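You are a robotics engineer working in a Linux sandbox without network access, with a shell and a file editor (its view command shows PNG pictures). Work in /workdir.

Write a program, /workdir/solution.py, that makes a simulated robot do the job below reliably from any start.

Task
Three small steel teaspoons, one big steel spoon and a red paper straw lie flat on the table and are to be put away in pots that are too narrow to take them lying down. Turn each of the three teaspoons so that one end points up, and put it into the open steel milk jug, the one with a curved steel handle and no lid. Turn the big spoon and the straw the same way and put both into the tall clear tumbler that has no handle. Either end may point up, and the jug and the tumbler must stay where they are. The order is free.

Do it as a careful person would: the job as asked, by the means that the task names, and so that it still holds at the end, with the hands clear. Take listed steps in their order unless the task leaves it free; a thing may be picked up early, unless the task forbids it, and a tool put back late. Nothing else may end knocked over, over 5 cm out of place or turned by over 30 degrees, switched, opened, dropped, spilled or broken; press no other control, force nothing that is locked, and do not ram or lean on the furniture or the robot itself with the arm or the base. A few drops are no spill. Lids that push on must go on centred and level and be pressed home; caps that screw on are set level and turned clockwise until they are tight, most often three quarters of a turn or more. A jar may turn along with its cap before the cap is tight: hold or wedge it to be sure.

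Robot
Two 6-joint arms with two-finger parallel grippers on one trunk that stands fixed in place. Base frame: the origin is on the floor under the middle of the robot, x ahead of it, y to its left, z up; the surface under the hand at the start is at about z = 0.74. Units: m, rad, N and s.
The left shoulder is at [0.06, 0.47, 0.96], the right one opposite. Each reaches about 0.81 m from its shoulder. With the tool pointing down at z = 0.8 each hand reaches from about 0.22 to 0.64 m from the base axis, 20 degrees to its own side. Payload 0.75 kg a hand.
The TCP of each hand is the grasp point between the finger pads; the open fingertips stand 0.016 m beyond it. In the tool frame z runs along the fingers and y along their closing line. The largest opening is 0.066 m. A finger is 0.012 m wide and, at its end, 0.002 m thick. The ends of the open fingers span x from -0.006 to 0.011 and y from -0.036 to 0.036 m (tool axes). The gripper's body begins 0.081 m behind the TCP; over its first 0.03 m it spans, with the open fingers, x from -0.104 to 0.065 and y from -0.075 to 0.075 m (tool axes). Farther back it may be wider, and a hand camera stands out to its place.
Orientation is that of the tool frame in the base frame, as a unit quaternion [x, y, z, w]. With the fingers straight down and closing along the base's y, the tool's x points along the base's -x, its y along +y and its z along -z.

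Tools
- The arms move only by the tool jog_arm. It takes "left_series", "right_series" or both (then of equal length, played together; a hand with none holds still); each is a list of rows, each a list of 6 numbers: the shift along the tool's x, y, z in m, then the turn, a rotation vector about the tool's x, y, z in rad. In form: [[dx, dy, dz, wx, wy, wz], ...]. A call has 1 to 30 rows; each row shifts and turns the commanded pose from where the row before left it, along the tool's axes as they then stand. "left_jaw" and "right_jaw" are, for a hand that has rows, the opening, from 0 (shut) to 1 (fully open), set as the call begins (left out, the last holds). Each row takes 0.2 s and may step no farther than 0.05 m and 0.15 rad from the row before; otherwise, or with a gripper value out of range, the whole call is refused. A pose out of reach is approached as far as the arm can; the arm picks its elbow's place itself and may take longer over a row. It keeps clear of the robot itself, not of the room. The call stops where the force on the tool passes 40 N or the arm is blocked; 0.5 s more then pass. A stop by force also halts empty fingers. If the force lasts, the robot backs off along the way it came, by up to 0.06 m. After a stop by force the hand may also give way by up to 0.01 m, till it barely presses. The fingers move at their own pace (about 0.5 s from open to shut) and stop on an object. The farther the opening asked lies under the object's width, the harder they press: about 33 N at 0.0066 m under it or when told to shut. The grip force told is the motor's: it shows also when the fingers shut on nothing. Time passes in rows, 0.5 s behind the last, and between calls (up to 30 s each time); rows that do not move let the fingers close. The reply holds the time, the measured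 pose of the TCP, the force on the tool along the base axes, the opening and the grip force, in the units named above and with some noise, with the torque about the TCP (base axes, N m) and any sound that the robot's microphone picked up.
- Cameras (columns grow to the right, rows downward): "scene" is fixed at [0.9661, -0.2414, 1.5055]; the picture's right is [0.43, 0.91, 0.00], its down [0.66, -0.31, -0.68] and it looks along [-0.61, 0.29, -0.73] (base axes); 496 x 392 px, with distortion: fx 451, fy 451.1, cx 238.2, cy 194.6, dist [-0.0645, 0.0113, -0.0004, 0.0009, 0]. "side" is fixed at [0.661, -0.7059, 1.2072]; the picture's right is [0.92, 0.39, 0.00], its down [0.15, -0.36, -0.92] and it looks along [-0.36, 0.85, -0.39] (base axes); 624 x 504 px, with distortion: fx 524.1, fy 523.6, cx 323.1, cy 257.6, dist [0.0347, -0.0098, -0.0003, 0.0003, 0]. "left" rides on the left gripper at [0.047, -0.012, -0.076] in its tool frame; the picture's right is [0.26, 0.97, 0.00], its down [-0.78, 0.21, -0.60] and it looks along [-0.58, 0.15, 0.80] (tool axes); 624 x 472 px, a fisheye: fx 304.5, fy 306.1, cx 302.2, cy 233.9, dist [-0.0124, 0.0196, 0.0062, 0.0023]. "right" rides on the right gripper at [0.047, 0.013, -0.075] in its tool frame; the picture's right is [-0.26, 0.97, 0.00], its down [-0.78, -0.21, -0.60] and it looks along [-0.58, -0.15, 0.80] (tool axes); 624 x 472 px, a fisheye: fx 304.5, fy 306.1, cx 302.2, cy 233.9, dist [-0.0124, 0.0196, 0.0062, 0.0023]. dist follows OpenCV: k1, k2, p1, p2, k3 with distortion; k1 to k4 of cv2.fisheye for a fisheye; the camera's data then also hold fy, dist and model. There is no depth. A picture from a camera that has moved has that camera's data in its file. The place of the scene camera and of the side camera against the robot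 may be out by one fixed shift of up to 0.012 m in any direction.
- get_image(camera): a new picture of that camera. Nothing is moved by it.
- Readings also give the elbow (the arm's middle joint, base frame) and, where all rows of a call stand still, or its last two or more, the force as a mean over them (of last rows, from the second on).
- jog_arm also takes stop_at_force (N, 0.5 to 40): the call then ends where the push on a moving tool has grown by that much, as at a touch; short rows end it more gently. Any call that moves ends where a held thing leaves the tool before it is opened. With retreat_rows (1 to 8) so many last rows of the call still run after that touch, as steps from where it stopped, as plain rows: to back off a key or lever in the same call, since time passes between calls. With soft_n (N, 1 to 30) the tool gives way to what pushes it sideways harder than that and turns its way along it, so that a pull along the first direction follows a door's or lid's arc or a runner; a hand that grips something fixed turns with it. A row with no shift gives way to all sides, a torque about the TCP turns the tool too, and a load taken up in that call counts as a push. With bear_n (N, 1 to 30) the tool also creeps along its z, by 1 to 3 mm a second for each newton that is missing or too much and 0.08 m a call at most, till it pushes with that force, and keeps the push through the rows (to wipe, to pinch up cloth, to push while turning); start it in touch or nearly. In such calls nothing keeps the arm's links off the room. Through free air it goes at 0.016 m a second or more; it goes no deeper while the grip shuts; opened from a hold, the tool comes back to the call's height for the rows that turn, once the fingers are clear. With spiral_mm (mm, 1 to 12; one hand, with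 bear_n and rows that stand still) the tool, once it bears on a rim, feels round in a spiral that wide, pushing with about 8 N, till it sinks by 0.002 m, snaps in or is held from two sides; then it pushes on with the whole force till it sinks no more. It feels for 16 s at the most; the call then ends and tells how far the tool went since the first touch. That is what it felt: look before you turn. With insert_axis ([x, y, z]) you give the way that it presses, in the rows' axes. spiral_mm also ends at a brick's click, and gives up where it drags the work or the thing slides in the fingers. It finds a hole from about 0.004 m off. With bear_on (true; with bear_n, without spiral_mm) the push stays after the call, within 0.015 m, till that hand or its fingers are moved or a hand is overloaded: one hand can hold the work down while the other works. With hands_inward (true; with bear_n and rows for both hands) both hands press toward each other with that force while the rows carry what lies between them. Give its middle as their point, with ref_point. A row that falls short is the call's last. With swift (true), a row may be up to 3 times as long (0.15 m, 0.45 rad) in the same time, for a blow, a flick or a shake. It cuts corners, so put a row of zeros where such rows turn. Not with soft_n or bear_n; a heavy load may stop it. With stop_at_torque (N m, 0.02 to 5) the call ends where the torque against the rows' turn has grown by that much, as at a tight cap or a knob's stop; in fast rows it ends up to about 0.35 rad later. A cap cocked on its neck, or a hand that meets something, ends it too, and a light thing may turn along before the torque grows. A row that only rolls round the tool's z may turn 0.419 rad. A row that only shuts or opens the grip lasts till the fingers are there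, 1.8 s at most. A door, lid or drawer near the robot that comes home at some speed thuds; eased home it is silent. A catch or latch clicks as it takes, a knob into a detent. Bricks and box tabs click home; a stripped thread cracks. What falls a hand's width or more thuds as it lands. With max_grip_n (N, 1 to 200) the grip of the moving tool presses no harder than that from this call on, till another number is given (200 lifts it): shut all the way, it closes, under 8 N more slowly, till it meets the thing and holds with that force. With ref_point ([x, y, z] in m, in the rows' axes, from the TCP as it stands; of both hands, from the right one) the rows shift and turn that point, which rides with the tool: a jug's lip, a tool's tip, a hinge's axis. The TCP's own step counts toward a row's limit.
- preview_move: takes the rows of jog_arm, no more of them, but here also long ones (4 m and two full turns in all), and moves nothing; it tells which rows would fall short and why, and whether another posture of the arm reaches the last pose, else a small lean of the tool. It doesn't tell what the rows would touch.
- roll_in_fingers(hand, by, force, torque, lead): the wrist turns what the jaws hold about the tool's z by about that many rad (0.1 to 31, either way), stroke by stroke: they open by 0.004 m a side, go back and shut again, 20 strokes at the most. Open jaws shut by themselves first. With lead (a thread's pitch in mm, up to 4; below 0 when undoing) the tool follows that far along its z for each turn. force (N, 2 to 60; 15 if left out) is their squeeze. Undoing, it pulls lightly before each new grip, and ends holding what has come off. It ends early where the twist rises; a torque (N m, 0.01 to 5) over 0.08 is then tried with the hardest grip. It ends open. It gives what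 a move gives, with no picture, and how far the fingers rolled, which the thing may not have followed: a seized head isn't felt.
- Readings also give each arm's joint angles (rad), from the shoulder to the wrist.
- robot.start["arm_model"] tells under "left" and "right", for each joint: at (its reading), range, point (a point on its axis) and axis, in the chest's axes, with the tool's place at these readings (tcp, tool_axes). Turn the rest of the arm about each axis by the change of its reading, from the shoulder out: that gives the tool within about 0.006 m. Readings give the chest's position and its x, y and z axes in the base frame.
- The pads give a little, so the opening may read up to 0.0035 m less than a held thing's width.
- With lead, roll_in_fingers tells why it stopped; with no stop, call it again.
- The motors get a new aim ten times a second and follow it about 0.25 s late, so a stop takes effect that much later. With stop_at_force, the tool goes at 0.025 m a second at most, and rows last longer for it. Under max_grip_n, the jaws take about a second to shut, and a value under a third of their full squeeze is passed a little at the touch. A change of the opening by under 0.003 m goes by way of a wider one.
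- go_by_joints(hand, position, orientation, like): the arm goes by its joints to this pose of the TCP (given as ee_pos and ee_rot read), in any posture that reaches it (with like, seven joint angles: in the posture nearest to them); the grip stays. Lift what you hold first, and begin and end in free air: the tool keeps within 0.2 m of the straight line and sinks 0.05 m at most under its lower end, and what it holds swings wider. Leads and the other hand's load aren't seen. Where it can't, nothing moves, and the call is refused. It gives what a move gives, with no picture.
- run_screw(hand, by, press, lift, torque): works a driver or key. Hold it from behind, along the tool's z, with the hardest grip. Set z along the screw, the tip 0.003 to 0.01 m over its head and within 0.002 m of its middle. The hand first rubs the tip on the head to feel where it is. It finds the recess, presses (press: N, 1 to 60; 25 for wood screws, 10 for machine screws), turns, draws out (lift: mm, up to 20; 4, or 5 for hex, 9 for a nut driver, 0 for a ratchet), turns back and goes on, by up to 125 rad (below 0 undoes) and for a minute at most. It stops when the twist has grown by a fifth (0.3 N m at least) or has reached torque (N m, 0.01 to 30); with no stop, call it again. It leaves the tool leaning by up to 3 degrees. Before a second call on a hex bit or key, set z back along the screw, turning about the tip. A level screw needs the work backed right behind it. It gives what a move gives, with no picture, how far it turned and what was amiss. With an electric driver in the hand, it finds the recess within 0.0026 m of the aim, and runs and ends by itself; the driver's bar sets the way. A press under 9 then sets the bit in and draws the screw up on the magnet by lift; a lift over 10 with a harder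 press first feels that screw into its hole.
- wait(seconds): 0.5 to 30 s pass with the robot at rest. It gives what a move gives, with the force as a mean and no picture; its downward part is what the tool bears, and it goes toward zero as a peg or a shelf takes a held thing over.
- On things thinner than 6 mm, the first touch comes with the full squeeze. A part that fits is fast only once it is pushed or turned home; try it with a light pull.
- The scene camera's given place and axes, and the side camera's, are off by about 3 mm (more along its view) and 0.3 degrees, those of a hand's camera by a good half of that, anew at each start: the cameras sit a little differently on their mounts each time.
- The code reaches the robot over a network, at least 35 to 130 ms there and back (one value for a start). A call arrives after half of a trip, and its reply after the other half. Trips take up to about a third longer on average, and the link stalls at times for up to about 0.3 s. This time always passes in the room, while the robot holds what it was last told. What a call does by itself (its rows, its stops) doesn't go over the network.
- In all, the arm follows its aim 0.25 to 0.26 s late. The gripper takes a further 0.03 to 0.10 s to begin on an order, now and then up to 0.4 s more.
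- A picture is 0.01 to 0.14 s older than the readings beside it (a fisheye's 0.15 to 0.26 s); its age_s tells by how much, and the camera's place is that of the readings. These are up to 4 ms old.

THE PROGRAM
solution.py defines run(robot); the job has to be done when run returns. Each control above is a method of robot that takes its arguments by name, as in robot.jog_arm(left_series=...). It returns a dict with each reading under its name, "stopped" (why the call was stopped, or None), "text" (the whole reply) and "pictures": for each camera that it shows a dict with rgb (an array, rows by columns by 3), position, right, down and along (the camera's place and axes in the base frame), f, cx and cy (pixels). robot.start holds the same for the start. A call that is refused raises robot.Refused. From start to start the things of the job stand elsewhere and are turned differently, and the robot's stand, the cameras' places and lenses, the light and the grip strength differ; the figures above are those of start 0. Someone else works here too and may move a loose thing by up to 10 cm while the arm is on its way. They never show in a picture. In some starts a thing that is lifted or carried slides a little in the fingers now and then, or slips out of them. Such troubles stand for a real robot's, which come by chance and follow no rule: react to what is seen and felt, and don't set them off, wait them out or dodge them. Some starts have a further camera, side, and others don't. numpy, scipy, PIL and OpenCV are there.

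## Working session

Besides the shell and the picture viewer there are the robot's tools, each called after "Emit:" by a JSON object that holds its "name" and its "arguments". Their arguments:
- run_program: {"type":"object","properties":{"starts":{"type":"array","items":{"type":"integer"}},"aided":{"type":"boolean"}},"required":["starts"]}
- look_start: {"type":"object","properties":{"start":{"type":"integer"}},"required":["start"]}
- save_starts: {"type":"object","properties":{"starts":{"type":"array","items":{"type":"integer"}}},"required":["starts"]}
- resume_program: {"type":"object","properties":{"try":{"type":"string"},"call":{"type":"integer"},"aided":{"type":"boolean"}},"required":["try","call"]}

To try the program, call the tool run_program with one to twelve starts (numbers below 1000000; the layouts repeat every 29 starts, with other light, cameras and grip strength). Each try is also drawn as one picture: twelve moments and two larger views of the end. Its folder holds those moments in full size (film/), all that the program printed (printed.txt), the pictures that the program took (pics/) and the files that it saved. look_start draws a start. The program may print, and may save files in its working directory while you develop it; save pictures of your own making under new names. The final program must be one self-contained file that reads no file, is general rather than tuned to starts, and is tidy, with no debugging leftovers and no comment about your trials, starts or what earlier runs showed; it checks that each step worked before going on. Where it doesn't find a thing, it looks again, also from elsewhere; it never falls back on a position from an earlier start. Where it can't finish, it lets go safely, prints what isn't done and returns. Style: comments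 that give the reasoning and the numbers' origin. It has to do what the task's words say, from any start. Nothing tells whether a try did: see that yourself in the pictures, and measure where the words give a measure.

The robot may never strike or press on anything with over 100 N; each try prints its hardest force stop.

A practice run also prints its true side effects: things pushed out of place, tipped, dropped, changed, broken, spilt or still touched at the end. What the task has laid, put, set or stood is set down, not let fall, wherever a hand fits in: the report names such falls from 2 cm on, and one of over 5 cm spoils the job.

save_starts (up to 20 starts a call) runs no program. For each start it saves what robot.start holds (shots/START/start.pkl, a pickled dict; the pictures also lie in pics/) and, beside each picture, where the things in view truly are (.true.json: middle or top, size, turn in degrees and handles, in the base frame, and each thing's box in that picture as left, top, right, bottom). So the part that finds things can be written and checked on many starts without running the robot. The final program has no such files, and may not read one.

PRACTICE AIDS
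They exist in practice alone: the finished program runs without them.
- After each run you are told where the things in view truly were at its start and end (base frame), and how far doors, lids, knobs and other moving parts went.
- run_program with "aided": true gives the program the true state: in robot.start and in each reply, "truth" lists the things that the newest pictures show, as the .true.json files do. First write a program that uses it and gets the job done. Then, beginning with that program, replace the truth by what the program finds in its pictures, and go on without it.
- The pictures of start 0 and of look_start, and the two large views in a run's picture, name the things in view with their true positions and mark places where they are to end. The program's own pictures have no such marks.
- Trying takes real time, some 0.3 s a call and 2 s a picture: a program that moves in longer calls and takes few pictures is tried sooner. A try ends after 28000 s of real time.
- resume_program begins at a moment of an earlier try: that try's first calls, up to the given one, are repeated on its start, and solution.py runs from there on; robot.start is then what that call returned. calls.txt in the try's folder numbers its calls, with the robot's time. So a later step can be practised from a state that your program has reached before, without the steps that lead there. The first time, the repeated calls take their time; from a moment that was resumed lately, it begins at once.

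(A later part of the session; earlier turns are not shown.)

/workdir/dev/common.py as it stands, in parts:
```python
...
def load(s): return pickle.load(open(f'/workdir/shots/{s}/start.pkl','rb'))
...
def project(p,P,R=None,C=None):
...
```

```bash
cd /workdir; cat > dev/fit.py <<'E'
import sys; sys.path.insert(0,'/workdir/dev')
from common import *
from scipy.optimize import least_squares
out,AM,P,R,C=pickle.load(open(sys.argv[1],'rb'))
np.set_printoptions(precision=1,suppress=True,linewidth=200)
def jac(m,q):
    R=np.eye(3); t=np.zeros(3); A=[];Pn=[]
    for k in (0,1,3,4,5,6):
        a=np.array(m['axis'][k]); p=np.array(m['point'][k]); A.append(R@a); Pn.append(R@p+t)
        Q=Rot.from_rotvec(a/np.linalg.norm(a)*(q[k]-m['at'][k])).as_matrix(); t=t+R@(p-Q@p); R=R@Q
    tcp=R@m['tcp']+t; A=np.array(A)
    return A.T,np.cross(A,tcp-np.array(Pn)).T,R@np.array(m['tool_axes']).T
for h in('left','right'):
    D=[o for o in out if o[0]==h]
    print(h,'per picture joint offsets')
    A=[];b=[]
    for _,q,w,dt,sd,F,M in D:
        Jw,Jv,Rt=jac(AM[h],q)
        print(np.degrees(np.linalg.solve(np.vstack([Jw,Jv]),np.r_[w,dt])))
        A.append(np.block([[Jw/.005,np.zeros((3,6)),np.eye(3)/.005],[Jv/.002,np.eye(3)/.002,Rt/.002,np.zeros((3,3))]])); b.append(np.r_[w/.005,dt/.002])
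    A=np.vstack(A); b=np.concatenate(b)
    for name,sg in(('joints',[.05]*6+[1e-5]*9),('+shift',[.05]*6+[.01]*3+[1e-5]*6),('+tool',[.05]*6+[.01]*3+[.003]*3+[1e-5]*3),('rot only',[1e-5]*6+[.01]*3+[1e-5]*3+[.05]*3)):
        x=np.linalg.solve(A.T@A+np.diag(1/np.square(sg)),A.T@b); e=(A@x-b).reshape(-1,6)
        print(name,np.degrees(x[:6]),x[6:12]*1000,'rms',np.degrees(e[:,:3].std(0)*.005),e[:,3:].std(0)*2)
E
python3 dev/fit.py runs/003_start0/ba.pkl
```

```text
left per picture joint offsets
[-0.7  0.5 -0.8  1.2 -0.1  2.3]
[-0.9  0.1 -1.3  1.3  0.7  2.1]
[-0.5  0.1 -1.2  1.4  0.6  2.2]
[-0.7  0.1 -0.7  1.4 -0.1  2.7]
[-0.4  0.6 -1.5  1.4  0.5  2. ]
[-0.5 -0.1 -0.6  1.4  0.3  2.7]
[-0.4  0.1 -1.   2.1  0.4  1.6]
[-0.8  0.2 -0.6  1.3 -0.3  2.4]
[-0.5  1.2 -2.3  1.5  1.   2.5]
[-0.4  0.5 -0.5  1.7 -0.2  0.6]
[ 0.2  0.1 -0.3  3.8 -0.3  0.7]
[-0.3  0.3 -0.5  0.9 -0.4  2.7]
[-0.6 -1.1  1.9  1.2 -1.1  2.4]
[ 0.4  0.9 -1.   0.9 -0.3  3.2]
joints [-0.5  0.3 -0.8  1.2  0.1  2.4] [ 0. -0.  0.  0. -0. -0.] rms [0.2 0.2 0.4] [1.9 2.1 2. ]
+shift [-0.6 -0.  -0.4  1.2  0.   2.3] [ 0.5 -1.9 -0.3  0.  -0.  -0. ] rms [0.2 0.2 0.4] [1.9 2.  1.9]
+tool [-0.5 -0.1 -0.3  1.2  0.   2.4] [ 2.7 -1.8 -3.2  1.4 -0.1 -2.9] rms [0.2 0.2 0.4] [1.5 1.8 1.8]
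rot only [-0. -0. -0.  0. -0.  0.] [ 2.8 -2.7  2.   0.   0.  -0. ] rms [0.3 0.3 0.5] [1.8 2.5 1.7]
right per picture joint offsets
[ 0.3  2.  -2.4 -1.9  1.4  0.2]
[ 2.6  2.3 -1.4 -2.  -0.3  2.5]
[-0.5  1.2 -1.2 -1.9  0.9 -0.4]
[ 0.2  1.4 -2.8 -1.9  2.4  0.1]
[ 0.2  1.6 -2.  -1.8  1.5  0.9]
[ 0.1  1.8 -2.3 -2.   1.5 -0.3]
[ 0.2  1.3 -2.2 -1.8  1.9  0.2]
[ 0.7  0.9 -1.9 -0.9  1.9 -1. ]
[ 0.6  1.5 -1.4 -2.   0.5  0.7]
[ 0.4  0.8 -1.  -1.9  2.2  0.4]
[ 2.3  2.4 -1.4 -2.  -0.3  1.9]
joints [ 0.4  1.5 -1.7 -1.9  1.1  0.4] [ 0.  0.  0. -0.  0. -0.] rms [0.2 0.3 0.4] [2.4 4.5 3.5]
+shift [ 0.7 -0.2  0.9 -1.9  0.3  0.6] [ 8.9  6.3  1.1  0.   0.  -0. ] rms [0.2 0.3 0.3] [2.7 3.6 1.9]
+tool [ 0.8 -0.3  0.8 -1.9  0.5  0.7] [10.4  4.4 -4.9  0.3  2.2 -4.9] rms [0.2 0.3 0.4] [2.  3.3 2. ]
rot only [ 0.  0.  0. -0.  0.  0.] [ 6.   1.8 -1.8 -0.   0.  -0. ] rms [0.3 0.4 0.6] [3.  3.4 2.2]
```

```bash
mkdir -p /workdir/src; cd /workdir; cat > dev/arm0.py <<'E'
import numpy as np, cv2
from scipy.spatial.transform import Rotation as Rot
UP=np.array([0.,0.,1.]); TABLE=0.74
def rot(v): return Rot.from_rotvec(v).as_matrix()
def rotvec(R): return Rot.from_matrix(R).as_rotvec()
def unit(v):
    v=np.asarray(v,float); return v/np.linalg.norm(v)
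def flat(a): return np.array([np.cos(a),np.sin(a),0.])
def grip_frame(along,up,tilt):
    z=np.sin(tilt)*along-np.cos(tilt)*up; x=-np.cos(tilt)*along-np.sin(tilt)*up
    return np.column_stack([x,np.cross(z,x),z])
J=[0,1,3,4,5,6]
class Kin:
    def __init__(s,m,chest):
        s.at=np.array(m['at'])[J]; s.axis=np.array([unit(m['axis'][k]) for k in J]); s.point=np.array(m['point'])[J]+chest
        s.limits=np.array(m['range'])[J]; s.tcp=np.array(m['tcp'])+chest
        s.R=Rot.from_matrix(np.array(m['tool_axes']).T).as_matrix()
        S,E,W=s.point[[1,2,4]]; s.l1=np.linalg.norm(E-S); s.l2=np.linalg.norm(W-E); s.wrist=s.R.T@(W-s.tcp)
        s.az=np.arctan2(*(W-S)[1::-1]); out=flat(s.az)
        s.e1=np.arctan2((E-S)[2],(E-S)@out); s.e2=np.arctan2((W-E)[2],(W-E)@out)
        f=unit(W-E); n=np.cross(UP,out); s.B=np.column_stack([f,n,np.cross(f,n)])
        s.sign=np.sign([s.axis[0,2],s.axis[3]@f,s.axis[5]@s.R[:,2]])
        s.R0=s.B.T@s.fk(np.r_[s.at[:3],0,0,0])[1]
    def fk(s,q,full=False):
        R=np.eye(3); t=np.zeros(3); A=[]; P=[]
        for a,p,Q in zip(s.axis,s.point,rot(s.axis*(q-s.at)[:,None])):
            A.append(R@a); P.append(R@p+t); t=t+R@(p-Q@p); R=R@Q
        return (R@s.tcp+t,R@s.R,np.array(A),np.array(P)) if full else (R@s.tcp+t,R@s.R)
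    def ik(s,p,R):
        v=p+R@s.wrist-s.point[1]; d=np.linalg.norm(v)
        if d>s.l1+s.l2-1e-3: return []
        az=np.arctan2(v[1],v[0]); el=np.arcsin(v[2]/d)
        e1=el+np.arccos((s.l1**2+d*d-s.l2**2)/(2*s.l1*d)); e2=el-np.arccos((s.l2**2+d*d-s.l1**2)/(2*s.l2*d))
        arm=s.at[:3]+[s.sign[0]*(az-s.az),s.e1-e1,(s.e2-s.e1)-(e2-e1)]
        f=flat(az)*np.cos(e2)+UP*np.sin(e2); n=flat(az+np.pi/2)
        M=np.array([f,n,np.cross(f,n)])@R@s.R0.T
        b=np.arccos(np.clip(M[0,0],-1,1)); out=[]
        for k in(1,-1):
            q=np.r_[arm,s.sign[1]*np.arctan2(k*M[1,0],-k*M[2,0]),k*b,s.sign[2]*np.arctan2(k*M[0,1],k*M[0,2])]
            if np.all((q>s.limits[:,0])&(q<s.limits[:,1])): out.append(q)
        return out
E
cat > dev/t_kin.py <<'E'
import sys,pickle; sys.path.insert(0,'dev')
from arm0 import *
L=pickle.load(open('runs/003_start0/log.pkl','rb')); S=L[0][1]
np.set_printoptions(precision=2,suppress=True,linewidth=200)
K={h:Kin(S['arm_model'][h],np.array([0,0,.96])) for h in('left','right')}
for t,r in L[::5]:
    if t[0]=='go':
        h=t[1]; q=np.array(r[h+'_joint angles'])[J]; p,R=K[h].fk(q)
        print(h,(p-r[h+'_ee_pos'])*1000,np.degrees(rotvec(R@Rot.from_quat(r[h+'_ee_rot']).as_matrix().T)),[np.abs(x-q).max().round(4) for x in K[h].ik(p,R)], np.degrees(min(K[h].ik(np.array(t[2]),t[3]),key=lambda x:np.abs(x-q).max())-q))
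print(K['left'].l1,K['left'].l2,K['left'].wrist)
E
python3 dev/t_kin.py
python3 - <<'E'
import sys; sys.path.insert(0,'/workdir/dev')
from common import *
# hand silhouette in the side camera, with a tool-frame grid
ims=[]
for s,cam,h in((5,'side','right'),(4,'side','right'),(8,'scene','left')):
    d=load(s); p=d['pictures'][cam]; t=np.array(d[h+'_ee_pos']); R=Rot.from_quat(d[h+'_ee_rot']).as_matrix()
    a=np.arange(-.14,.14,.0005); z=np.arange(-.26,.04,.0005); A,Z=np.meshgrid(a,z)
    ax=0 if cam=='side' else 1
    P=t+A[...,None]*R[:,ax]+Z[...,None]*R[:,2]; uv=project(p,P).astype(np.float32)
    im=cv2.remap(p['rgb'],uv[...,0],uv[...,1],cv2.INTER_CUBIC)[:,:,::-1]; im=(255*(im/255.)**.6).astype(np.uint8).copy()
    for v in np.arange(-.12,.13,.02):
        for w in np.arange(-.24,.03,.02): cv2.circle(im,(int((v+.14)/.0005),int((w+.26)/.0005)),4 if abs(v)<1e-6 and abs(w)<1e-6 else 1,(0,0,255),-1)
    ims.append(im)
cv2.imwrite('/workdir/v/m.png',np.hstack(ims))
E
```

```text
left [ 0.19  0.12 -0.3 ] [ 0.05 -0.03 -0.13] [np.float64(0.0002)] [ 0.12 -0.27  0.37  0.15 -0.61 -0.05]
left [-0.28  0.52 -0.91] [ 0.15  0.07 -0.04] [np.float64(0.0004)] [-0.29 -2.55 -0.73  0.48  0.17 -0.4 ]
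left [0.36 0.44 0.06] [-0.04  0.04  0.07] [np.float64(0.0002)] [ 0.19 -0.24 -1.02  0.15 -0.22  0.15]
right [ 0.12 -0.33  0.01] [ 0.06 -0.05 -0.03] [np.float64(0.0001)] [ 0.3   0.04 -0.94  0.15 -0.36  0.36]
right [-0.06  0.09 -0.13] [-0.08  0.07  0.1 ] [np.float64(0.0001), np.float64(3.1417)] [-0.16 -2.44  0.15 -0.04 -0.22  0.2 ]
0.3058697108247236 0.3000314983464236 [-0.   0.  -0.2]
```

View /workdir/v/m.png

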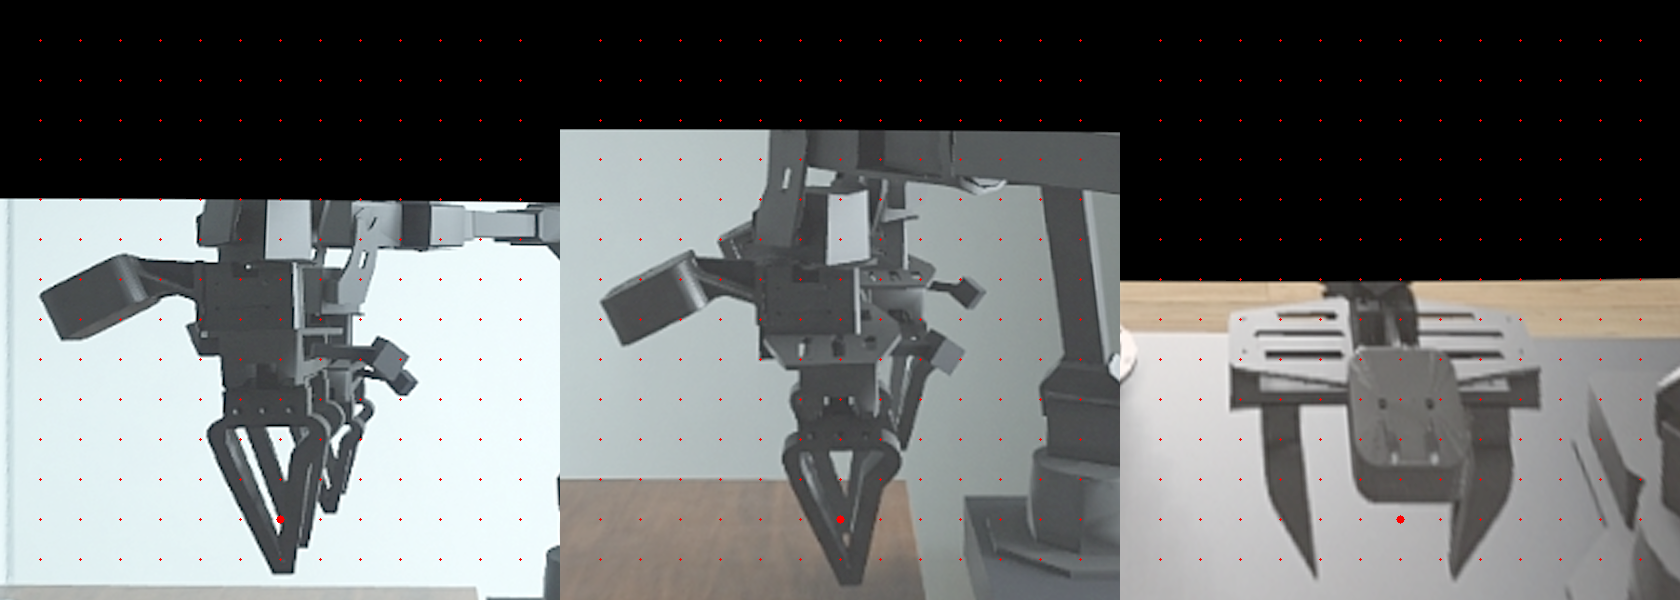

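```bash
cd /workdir; cat > dev/t_lag.py <<'E'
import sys,pickle; sys.path.insert(0,'dev')
from arm0 import *
L=pickle.load(open('runs/003_start0/log.pkl','rb')); S=L[0][1]
K={h:Kin(S['arm_model'][h],np.array([0,0,.96])) for h in('left','right')}
last={h:np.array(S[h+'_joint angles'])[J] for h in K}
for t,r in L:
    if t[0]=='go':
        h=t[1]; q=np.array(r[h+'_joint angles'])[J]
        o=np.degrees(min(K[h].ik(np.array(t[2]),t[3]),key=lambda x:np.abs(x-q).max())-q); d=np.degrees(q-last[h]); last[h]=q
        print(h[0],' | '.join('%6.1f %5.2f'%(a,b) for a,b in zip(d,o)))
E
python3 dev/t_lag.py
```

```text
r  -36.2 -0.35 |  -40.5 -1.56 |   48.3  0.31 |    0.0  0.01 |   -7.1 -0.27 |  -36.2 -0.28
l    3.0  0.12 |    2.6 -0.20 |   10.3  0.26 |    0.0  0.03 |  -13.2 -0.46 |    3.2 -0.04
l    0.0  0.12 |    5.9 -0.27 |   11.8  0.37 |   -0.1  0.15 |  -17.6 -0.61 |    0.0 -0.05
l    0.1  0.01 |    0.1 -0.32 |    0.6 -0.23 |    0.2 -0.11 |   -0.5 -0.07 |  -49.9 -0.12
l    0.0  0.00 |    0.1 -0.46 |   -0.1 -0.12 |    0.1 -0.13 |    0.1 -0.25 |   99.0  0.84
l    0.7  0.07 |   13.8 -0.18 |  -11.4 -0.77 |   -0.2  0.04 |   -1.9 -0.37 |  -47.9 -0.50
l    6.3  0.11 |    6.7 -0.37 |    1.3  0.22 |  -24.8 -0.38 |   -8.2 -0.28 |   45.2  0.11
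l  -12.4 -0.29 |    0.1 -2.55 |  -19.4 -0.73 |   24.3  0.48 |   21.3  0.17 | -171.7 -0.40
l   -4.4 -0.10 |   -6.8 -2.66 |   10.7  0.33 |    0.5 -0.01 |   -4.3 -0.43 |  -94.3 -0.26
l  -18.4 -0.26 |  -22.8 -1.81 |   39.3  0.10 |   32.8  0.37 |  -38.1 -0.24 |  105.9  0.07
l    0.5 -0.03 |    5.2 -0.21 |   24.6  0.11 |  -64.3 -1.72 |  -47.1 -0.20 |   79.4  1.45
l    5.8  0.14 |    2.0 -0.31 |  -62.2 -0.74 |   31.2  0.28 |   97.3  0.19 |  -27.4 -0.01
l    8.6  0.19 |   18.4 -0.24 |  -26.2 -1.02 |    0.1  0.15 |  -11.6 -0.22 |    8.5  0.15
l  -23.6 -0.03 |  -50.7 -1.38 |   53.3  0.27 |    0.2  0.01 |   16.8  0.26 |   16.1  0.22
r   36.2  0.30 |   27.6  0.04 |  -21.1 -0.94 |   -0.1  0.15 |   -6.8 -0.36 |   36.2  0.36
r    0.2  0.13 |    6.0 -0.14 |   10.6  0.37 |    0.0  0.15 |  -17.6 -0.51 |    0.2  0.18
r    0.0  0.13 |    0.1 -0.26 |    0.5 -0.14 |    0.0  0.12 |   -0.6  0.08 |  -49.3 -0.52
r    0.0  0.12 |    0.0 -0.26 |    0.1 -0.20 |    0.2 -0.07 |    0.0  0.03 |   98.9  0.55
r   -5.4 -0.20 |   21.9 -0.21 |  -25.3 -0.97 |   -0.2  0.08 |    4.0  0.17 | -224.5 -0.63
r   -6.8 -0.16 |   -8.9 -2.44 |   33.9  0.15 |  -19.2 -0.04 |  -40.3 -0.22 |  163.5  0.20
r   -3.7 -0.26 |   -6.8 -2.52 |  -33.7 -0.97 |   19.0  0.28 |   58.0  0.36 |  -44.2 -0.48
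r    2.7  0.25 |   10.6 -0.24 |  -18.4 -0.88 |    0.4 -0.14 |  -13.7 -0.53 |    2.4  0.32
r  -23.3 -0.24 |  -50.7 -1.39 |   53.5  0.19 |   -0.1  0.01 |   16.4  0.36 |   16.4  0.12
```

```bash
cd /workdir; cat > dev/arm1.py <<'E'
import pickle
np.set_printoptions(precision=4,suppress=True,linewidth=200)
LOG=[]
class Arm:
    def __init__(s,robot,h):
        s.robot,s.h=robot,h; s.kin=Kin(robot.start['arm_model'][h],np.array(robot.start['chest position']))
        s.off=np.zeros(6); s.shift=np.zeros(3)
        s.lo=np.radians([-.2,-2.3,-.9,-.3,-.35,-.4]); s.hi=np.radians([.15,-.25,.25,.3,.25,.3])
        s.note(robot.start); s.want=s.q.copy(); s.lag=np.zeros(6); s.cmd=s.kin.fk(s.q-s.off)
    def note(s,r):
        s.r=r; s.q=np.array(r[s.h+'_joint angles'])[J]+s.off; s.gap=r[s.h+'_finger_gap']; LOG.append((('go',s.h),r))
    def fk(s,q):
        p,R=s.kin.fk(q); return p+s.shift,R
    def ik(s,p,R,near=None):
        near=s.want if near is None else near
        return min(s.kin.ik(p-s.shift,R),key=lambda q:np.abs(q-near).sum())
    def pose(s): return s.fk(s.q)
    def go(s,q):
        s.lag=np.where(q>s.q,s.hi,s.lo); c=q-s.off+s.lag; s.cmd=p,R=s.kin.fk(c); s.want=q
        s.note(s.robot.go_by_joints(hand=s.h,position=list(p),orientation=list(Rot.from_matrix(R).as_quat()),like=list(np.insert(c,2,0))))
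    def play(s,qs,step=.03,turn=.12,**kw):
        rows=[]
        for q in qs:
            s.lag=np.clip(s.lag+4*(q-s.want),s.lo,s.hi); s.want=q
            p,R=s.kin.fk(q-s.off+s.lag); p0,R0=s.cmd; w=rotvec(R0.T@R)
            n=int(max(np.linalg.norm(p-p0)/.045,np.linalg.norm(w)/.14))+1
            for k in range(n): rows.append([*((R0@rot(w*k/n)).T@(p-p0)/n),*(w/n)])
            s.cmd=p,R
        for i in range(0,len(rows),30):
            s.note(s.robot.jog_arm(**{s.h+'_series':rows[i:i+30]},**kw))
            if s.r['stopped']: print('STOP',s.r['stopped'])
            if 'short' in s.r['text'] or 'sound' in s.r['text']: print([l for l in s.r['text'].split('\n') if 'short' in l or 'sound' in l])
    def line(s,p,R=None,step=.02,**kw):
        p0,R0=s.fk(s.want); R=R0 if R is None else R; w=rotvec(R@R0.T); n=int(max(np.linalg.norm(p-p0)/step,np.linalg.norm(w)/.1))+1
        qs=[s.want]
        for k in range(1,n+1): qs.append(s.ik(p0+(p-p0)*k/n,rot(w*k/n)@R0,qs[-1]))
        s.play(qs[1:],**kw)
    def joint(s,q,**kw):
        n=int(np.abs(q-s.want).max()/.08)+1; q0=s.want
        s.play([q0+(q-q0)*k/n for k in range(1,n+1)],**kw)
    def jaw(s,gap,rows=1,**kw):
        s.note(s.robot.jog_arm(**{s.h+'_series':[[0]*6]*rows,s.h+'_jaw':gap/.066},**kw))
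    def say(s,tag):
        p,R=s.pose(); pw,Rw=s.fk(s.want); r=s.r
        print(tag,r['clock'],'err mm',((p-pw)*1000).round(1),'deg',np.degrees(s.q-s.want).round(1),'tip z %.4f'%(p+R[:,2]*.016)[2],'F',r[s.h+'_wrist_force'],'gap',s.gap,r[s.h+'_grip_force'],r['stopped'])
    def pic(s,cam=None):
        r=s.robot.get_image(camera=cam or s.h); LOG.append((('img',cam or s.h),r)); return r
E
cat > dev/e2.py <<'E'
def run(robot):
    LOG.append(('start',robot.start))
    try: main(robot)
    finally: pickle.dump(LOG,open('log.pkl','wb'))
def main(robot):
    L,Rr=Arm(robot,'left'),Arm(robot,'right')
    L.off=np.radians([-.5,.3,-.8,1.2,.1,2.4]); Rr.off=np.radians([.7,-.2,.9,-1.9,.3,.6]); Rr.shift=np.array([.005,.005,.001])
    for a in(L,Rr): a.note(robot.start); a.want=a.q.copy()
    Rr.go(Rr.ik(np.array([.3,-.35,1.05]),grip_frame(flat(0),UP,0)))
    def things(name):
        return [t for t in L.pic('scene')['truth'] if t['name']==name]
    def held(a,name):
        a.pic(); r=a.pic('side'); p,R=a.pose()
        t=min([t for t in r['truth']+things(name) if t['name']==name],key=lambda t:np.linalg.norm(t['centre']-p))
        print('   in hand',(R.T@(t['centre']-p-R[:,2]*.014)).round(4),'tilt',t['tilt'],t['yaw'],t['foot_top_z'],'x axis',R[:,0].round(2))
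    def pick(a,t,tilt,g):
        u=flat(np.radians(t['yaw'])); e=np.array([*t['centre'][:2],TABLE])-u*(t['size'][0]/2-g)
        R=grip_frame(u,UP,np.radians(tilt)); p=e-R[:,2]*.016
        a.go(a.ik(p+UP*.12,R)); a.say('above'); a.jaw(.03); a.line(p+UP*.04); a.say('hover'); a.pic()
        for dz in(.015,.008,.004,0,-.004,-.008):
            a.line(p+UP*dz,step=.008); a.say('dz %.3f'%dz)
        a.pic(); a.jaw(0,3); a.say('shut'); a.pic()
        a.line(p+UP*.06,step=.01); a.say('lift'); held(a,t['name'])
        a.line(p+UP*.25); a.say('lift')
        return p,R
    t=max(things('teaspoon'),key=lambda t:t['centre'][1]); print(t)
    p,R=pick(L,t,25,.015)
    R2=grip_frame(-UP,-flat(np.radians(-10)),np.radians(25))
    q=L.ik(np.array([.5,.2,1.0]),R2); print(np.degrees(q),np.degrees(L.want))
    L.joint(q); L.say('upright'); held(L,'teaspoon')
    jug=things('steel milk jug')[0]; c=np.array(jug['centre'])-.0195*flat(np.radians(jug['yaw'])); print(jug,c)
    c[2]=1.0; L.line(c-R2[:,2]*.014); L.say('over'); held(L,'teaspoon')
    for z in(.93,.88,.872):
        c[2]=z; L.line(c-R2[:,2]*.014,step=.012); L.say('in'); held(L,'teaspoon')
    L.jaw(.025,2); L.say('open'); held(L,'teaspoon')
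    L.line(L.fk(L.want)[0]-R2[:,2]*.06+UP*.04); L.pic(); L.pic('scene')
E
cat dev/arm0.py dev/arm1.py dev/e2.py > solution.py
```

```text
(no output)
```

Emit:
{"name": "run_program", "arguments": {"starts": [0], "aided": true}}

```text
start 0: the program ran to its end; ended at 32 s after 48 calls; force stops 1, the hardest at 40 N; side effects: none; picture: runs/004_start0/film.png
truly, at the start (base frame, m): teaspoon middle [0.381, -0.025, 0.747], turned -176.0 degrees; steel milk jug middle [0.605, 0.108, 0.796], turned 116.0 degrees; teaspoon middle [0.377, 0.102, 0.747], turned 24.0 degrees; teaspoon middle [0.412, 0.302, 0.747], turned 61.0 degrees; dessert spoon middle [0.34, -0.096, 0.749], turned 176.0 degrees; tall tumbler middle [0.628, -0.042, 0.798], turned 97.0 degrees; paper straw middle [0.496, -0.194, 0.743], turned 15.0 degrees; frother switch middle [0.525, -0.36, 0.769], slid to 0.0 (shut 0.0, open 0.008); battery milk frother middle [0.525, -0.349, 0.753], turned -90.0 degrees
truly, at the end (base frame, m): teaspoon middle [0.381, -0.025, 0.747], turned -176.0 degrees; steel milk jug middle [0.605, 0.108, 0.796], turned 116.0 degrees; teaspoon middle [0.377, 0.102, 0.747], turned 24.0 degrees; teaspoon middle [0.508, 0.02, 0.747], turned 113.0 degrees; dessert spoon middle [0.34, -0.096, 0.749], turned 176.0 degrees; tall tumbler middle [0.628, -0.042, 0.798], turned 97.0 degrees; paper straw middle [0.496, -0.194, 0.743], turned 15.0 degrees; frother switch middle [0.525, -0.36, 0.769], slid to 0.0 (shut 0.0, open 0.008); battery milk frother middle [0.525, -0.349, 0.753], turned -90.0 degrees; frother whisk middle [0.525, -0.48, 0.753], turned to -0.0 degrees (shut 0.0, open 360.0); coffee funnel basket middle [0.742, 0.304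, 0.8], turned -33.0 degrees; wooden grounds cup middle [0.737, 0.301, 0.778], turned -70.0 degrees; jar lid middle [0.731, 0.408, 0.863], turned 8.0 degrees
truly, parts that move: frother switch slides from 0 (shut) to 8 (open) mm: 0 at the start, 0 to 0 on the way, 0 at the end; frother whisk turns from 0 (shut) to 360 (open) degrees: -0 at the start, -0 to -0 on the way, -0 at the end; moka pot lid turns from 0 (shut) to 112 (open) degrees: -0 at the start, -0 to -0 on the way, -0 at the end
the commanded pose is now the measured one
shut 13.3 err mm [ 1.3  0.9 12.2] deg [-0.1 -1.7  0.2  0.3  1.4 -1.1] tip z 0.7443 F [-0.1, -2.2, 0.3] gap 0.0079 32.5 None
lift 15.4 err mm [-0.1  2.1 16.3] deg [-0.1 -2.2 -0.1  0.4  2.1 -1.7] tip z 0.8164 F [-1.8, 1.3, -9.9] gap 0.0079 33.4 None
   in hand [-0.0493  0.0031  0.0225] tilt 9 61.0 [0.81, 0.829] x axis [-0.45 -0.79 -0.43]
lift 18.2 err mm [-2.5  0.9 14.6] deg [ 0.3 -0.8 -1.6 -0.2  2.6 -0.9] tip z 1.0047 F [1.0, 0.7, -8.4] gap 0.0079 33.3 None
[ 42.3777   8.3655 114.7026  82.4664 -29.3226 113.5749] [ 46.5213  10.5947  90.6231 -23.8914  87.0358 110.4302]
['left hand out of reach, approached as far as the arm can: row 20 (row 20: joint 6 at its end (1 is at the shoulder); short by 0.005 m and 0.052 rad)']
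upright 23.1 err mm [ -38.9 -101.7   27.2] deg [  0.3  -0.7  -7.2 -75.7  32.3  48.6] tip z 1.0195 F [12.8, -10.9, -1.0] gap 0.0079 33.0 None
   in hand [-0.0519  0.0046  0.0207] tilt 86 58.0 [0.894, 1.036] x axis [ 0.21 -0.45  0.87]
{'name': 'steel milk jug', 'centre': [0.605, 0.108, 0.796], 'size': [0.125, 0.086, 0.11], 'yaw': 116.0, 'tilt': 0, 'foot_top_z': [0.741, 0.852], 'handles': [[0.579, 0.162, 0.811]]} [0.6135 0.0905 0.796 ]
['left hand out of reach, approached as far as the arm can: row 1 (row 1: joint 6 at its end (1 is at the shoulder); short by 0.011 m and 0.017 rad)']
over 24.2 err mm [-139.    -1.9   24.9] deg [  -0.3  -24.9   32.4 -112.1   35.2   88.6] tip z 1.0232 F [-9.2, 10.3, -1.8] gap 0.0076 32.9 None
   in hand [-0.0524  0.0046  0.0213] tilt 87 52.0 [0.897, 1.04] x axis [ 0.2  -0.45  0.87]
in 26.3 err mm [-133.8    7.7   25.9] deg [  -2.   -24.1   33.9 -104.4   20.9   75.8] tip z 0.9542 F [-0.4, -3.7, 5.8] gap 0.0076 33.7 None
   in hand [-0.0528  0.005   0.0205] tilt 86 53.0 [0.828, 0.971] x axis [ 0.18 -0.47  0.86]
in 28.1 err mm [-126.2   17.2   28.3] deg [ -3.5 -23.2  35.1 -90.5  12.5  59.9] tip z 0.9067 F [1.6, -1.6, 5.4] gap 0.0076 32.9 None
   in hand [-0.0519  0.0062  0.0206] tilt 87 53.0 [0.78, 0.923] x axis [ 0.19 -0.46  0.87]
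in 29.1 err mm [-126.1   16.9   28.3] deg [ -3.5 -22.9  35.2 -88.6  11.3  57.7] tip z 0.8987 F [1.9, -2.1, 5.2] gap 0.0076 33.2 None
   in hand [-0.052   0.006   0.0204] tilt 87 52.0 [0.772, 0.915] x axis [ 0.19 -0.46  0.87]
open 30.3 err mm [-126.5   17.2   27.3] deg [ -3.5 -22.9  35.3 -88.6  11.2  57.7] tip z 0.8977 F [-0.4, -1.0, 4.6] gap 0.0248 0.0 None
   in hand [-0.089   0.0633  0.1352] tilt 18 113.0 [0.736, 0.759] x axis [ 0.19 -0.46  0.87]
```

```bash
cd /workdir; head -22 runs/004_start0/printed.txt | cut -c1-700; cat > dev/vp.py <<'E'
import sys,glob,cv2,numpy as np
# vp.py run pattern/numbers... : montage of the program's pictures
d=sys.argv[1]; nc=int(sys.argv[2]); sc=float(sys.argv[3]); fs=[]
for a in sys.argv[4:]: fs+=sorted(glob.glob(f'{d}/{a}*.png'))
ims=[]
for f in fs:
    im=cv2.imread(f); im=cv2.resize(im,(int(624*sc),int(472*sc)),interpolation=cv2.INTER_AREA); cv2.putText(im,f.split('/')[-1][:-4],(5,15),0,0.5,(0,255,255),1); ims.append(im)
while len(ims)%nc: ims.append(ims[0]*0)
cv2.imwrite('/workdir/v/m.png',np.vstack([np.hstack(ims[i:i+nc]) for i in range(0,len(ims),nc)]))
E
ls runs/004_start0/pics/*.png | xargs -n1 basename | tr '\n' ' '
```

```text
{'name': 'teaspoon', 'centre': [0.412, 0.302, 0.747], 'size': [0.14, 0.029, 0.014], 'yaw': 61.0, 'tilt': 0, 'foot_top_z': [0.74, 0.754], 'handles': [[0.403, 0.285, 0.747]]}
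above 3.5 err mm [ 0.2 -0.7  0.2] deg [ 0.   0.1 -0.2  0.1  0.1 -0.1] tip z 0.8602 F [1.0, -2.5, 5.4] gap 0.066 0.0 None
hover 6.0 err mm [-0.3  2.6 -0.7] deg [-0.2 -0.   0.3 -0.2 -0.   0.3] tip z 0.7794 F [1.3, -3.5, 5.5] gap 0.03 0.0 None
dz 0.015 7.5 err mm [-1.1  2.5 -0.3] deg [-0.2 -0.1  0.4  0.1  0.  -0.2] tip z 0.7547 F [-5.5, 4.0, 6.0] gap 0.03 0.0 None
dz 0.008 8.3 err mm [-1.1  3.3 -0.8] deg [-0.2 -0.   0.4 -0.1  0.   0.2] tip z 0.7473 F [-6.2, 6.4, 4.6] gap 0.03 0.1 None
dz 0.004 9.3 err mm [-0.1  2.5 -0.2] deg [-0.2  0.1  0.1 -0.   0.3  0.1] tip z 0.7439 F [-8.0, 7.4, 10.2] gap 0.0294 0.1 None
dz 0.000 10.0 err mm [0.3 3.2 3.8] deg [-0.3 -0.5  0.1  0.2  0.8 -0.3] tip z 0.7439 F [-13.7, 11.4, 16.4] gap 0.0291 0.1 None
dz -0.004 10.8 err mm [1.8 1.9 7.6] deg [-0.2 -1.   0.1 -0.1  1.  -0.4] tip z 0.7437 F [-18.2, 15.9, 24.8] gap 0.0321 6.2 None
STOP stopped in row 1 (left hand): the force on the tool passed its limit at 40 N (the readings are from after the stop); the commanded pose is now the measured one
dz -0.008 11.9 err mm [ 2.6  1.4 12. ] deg [-0.2 -1.6  0.   0.   1.4 -1.1] tip z 0.7441 F [5.0, -5.3, 1.5] gap 0.0324 0.5 stopped in row 1 (left hand): the force on the tool passed its limit at 40 N (the readings are from after the stop); the commanded pose is now the measured one
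shut 13.3 err mm [ 1.3  0.9 12.2] deg [-0.1 -1.7  0.2  0.3  1.4 -1.1] tip z 0.7443 F [-0.1, -2.2, 0.3] gap 0.0079 32.5 None
lift 15.4 err mm [-0.1  2.1 16.3] deg [-0.1 -2.2 -0.1  0.4  2.1 -1.7] tip z 0.8164 F [-1.8, 1.3, -9.9] gap 0.0079 33.4 None
   in hand [-0.0493  0.0031  0.0225] tilt 9 61.0 [0.81, 0.829] x axis [-0.45 -0.79 -0.43]
lift 18.2 err mm [-2.5  0.9 14.6] deg [ 0.3 -0.8 -1.6 -0.2  2.6 -0.9] tip z 1.0047 F [1.0, 0.7, -8.4] gap 0.0079 33.3 None
[ 42.3777   8.3655 114.7026  82.4664 -29.3226 113.5749] [ 46.5213  10.5947  90.6231 -23.8914  87.0358 110.4302]
['left hand out of reach, approached as far as the arm can: row 20 (row 20: joint 6 at its end (1 is at the shoulder); short by 0.005 m and 0.052 rad)']
upright 23.1 err mm [ -38.9 -101.7   27.2] deg [  0.3  -0.7  -7.2 -75.7  32.3  48.6] tip z 1.0195 F [12.8, -10.9, -1.0] gap 0.0079 33.0 None
   in hand [-0.0519  0.0046  0.0207] tilt 86 58.0 [0.894, 1.036] x axis [ 0.21 -0.45  0.87]
{'name': 'steel milk jug', 'centre': [0.605, 0.108, 0.796], 'size': [0.125, 0.086, 0.11], 'yaw': 116.0, 'tilt': 0, 'foot_top_z': [0.741, 0.852], 'handles': [[0.579, 0.162, 0.811]]} [0.6135 0.0905 0.796 ]
['left hand out of reach, approached as far as the arm can: row 1 (row 1: joint 6 at its end (1 is at the shoulder); short by 0.011 m and 0.017 rad)']
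over 24.2 err mm [-139.    -1.9   24.9] deg [  -0.3  -24.9   32.4 -112.1   35.2   88.6] tip z 1.0232 F [-9.2, 10.3, -1.8] gap 0.0076 32.9 None
   in hand [-0.0524  0.0046  0.0213] tilt 87 52.0 [0.897, 1.04] x axis [ 0.2  -0.45  0.87]
000_left.png 000_right.png 000_scene.png 000_side.png 002_scene.png 006_left.png 014_left.png 017_left.png 019_left.png 020_side.png 021_scene.png 025_left.png 026_side.png 027_scene.png 028_scene.png 030_left.png 031_side.png 032_scene.png 034_left.png 035_side.png 036_scene.png 038_left.png 039_side.png 040_scene.png 042_left.png 043_side.png 044_scene.png 046_left.png 047_side.png 048_scene.png 050_left.png 051_scene.png 
```

```bash
cd /workdir; python3 dev/vp.py runs/004_start0/pics 3 0.9 006 014 017 019 020 026 025 042 043
```

```text
(no output)
```

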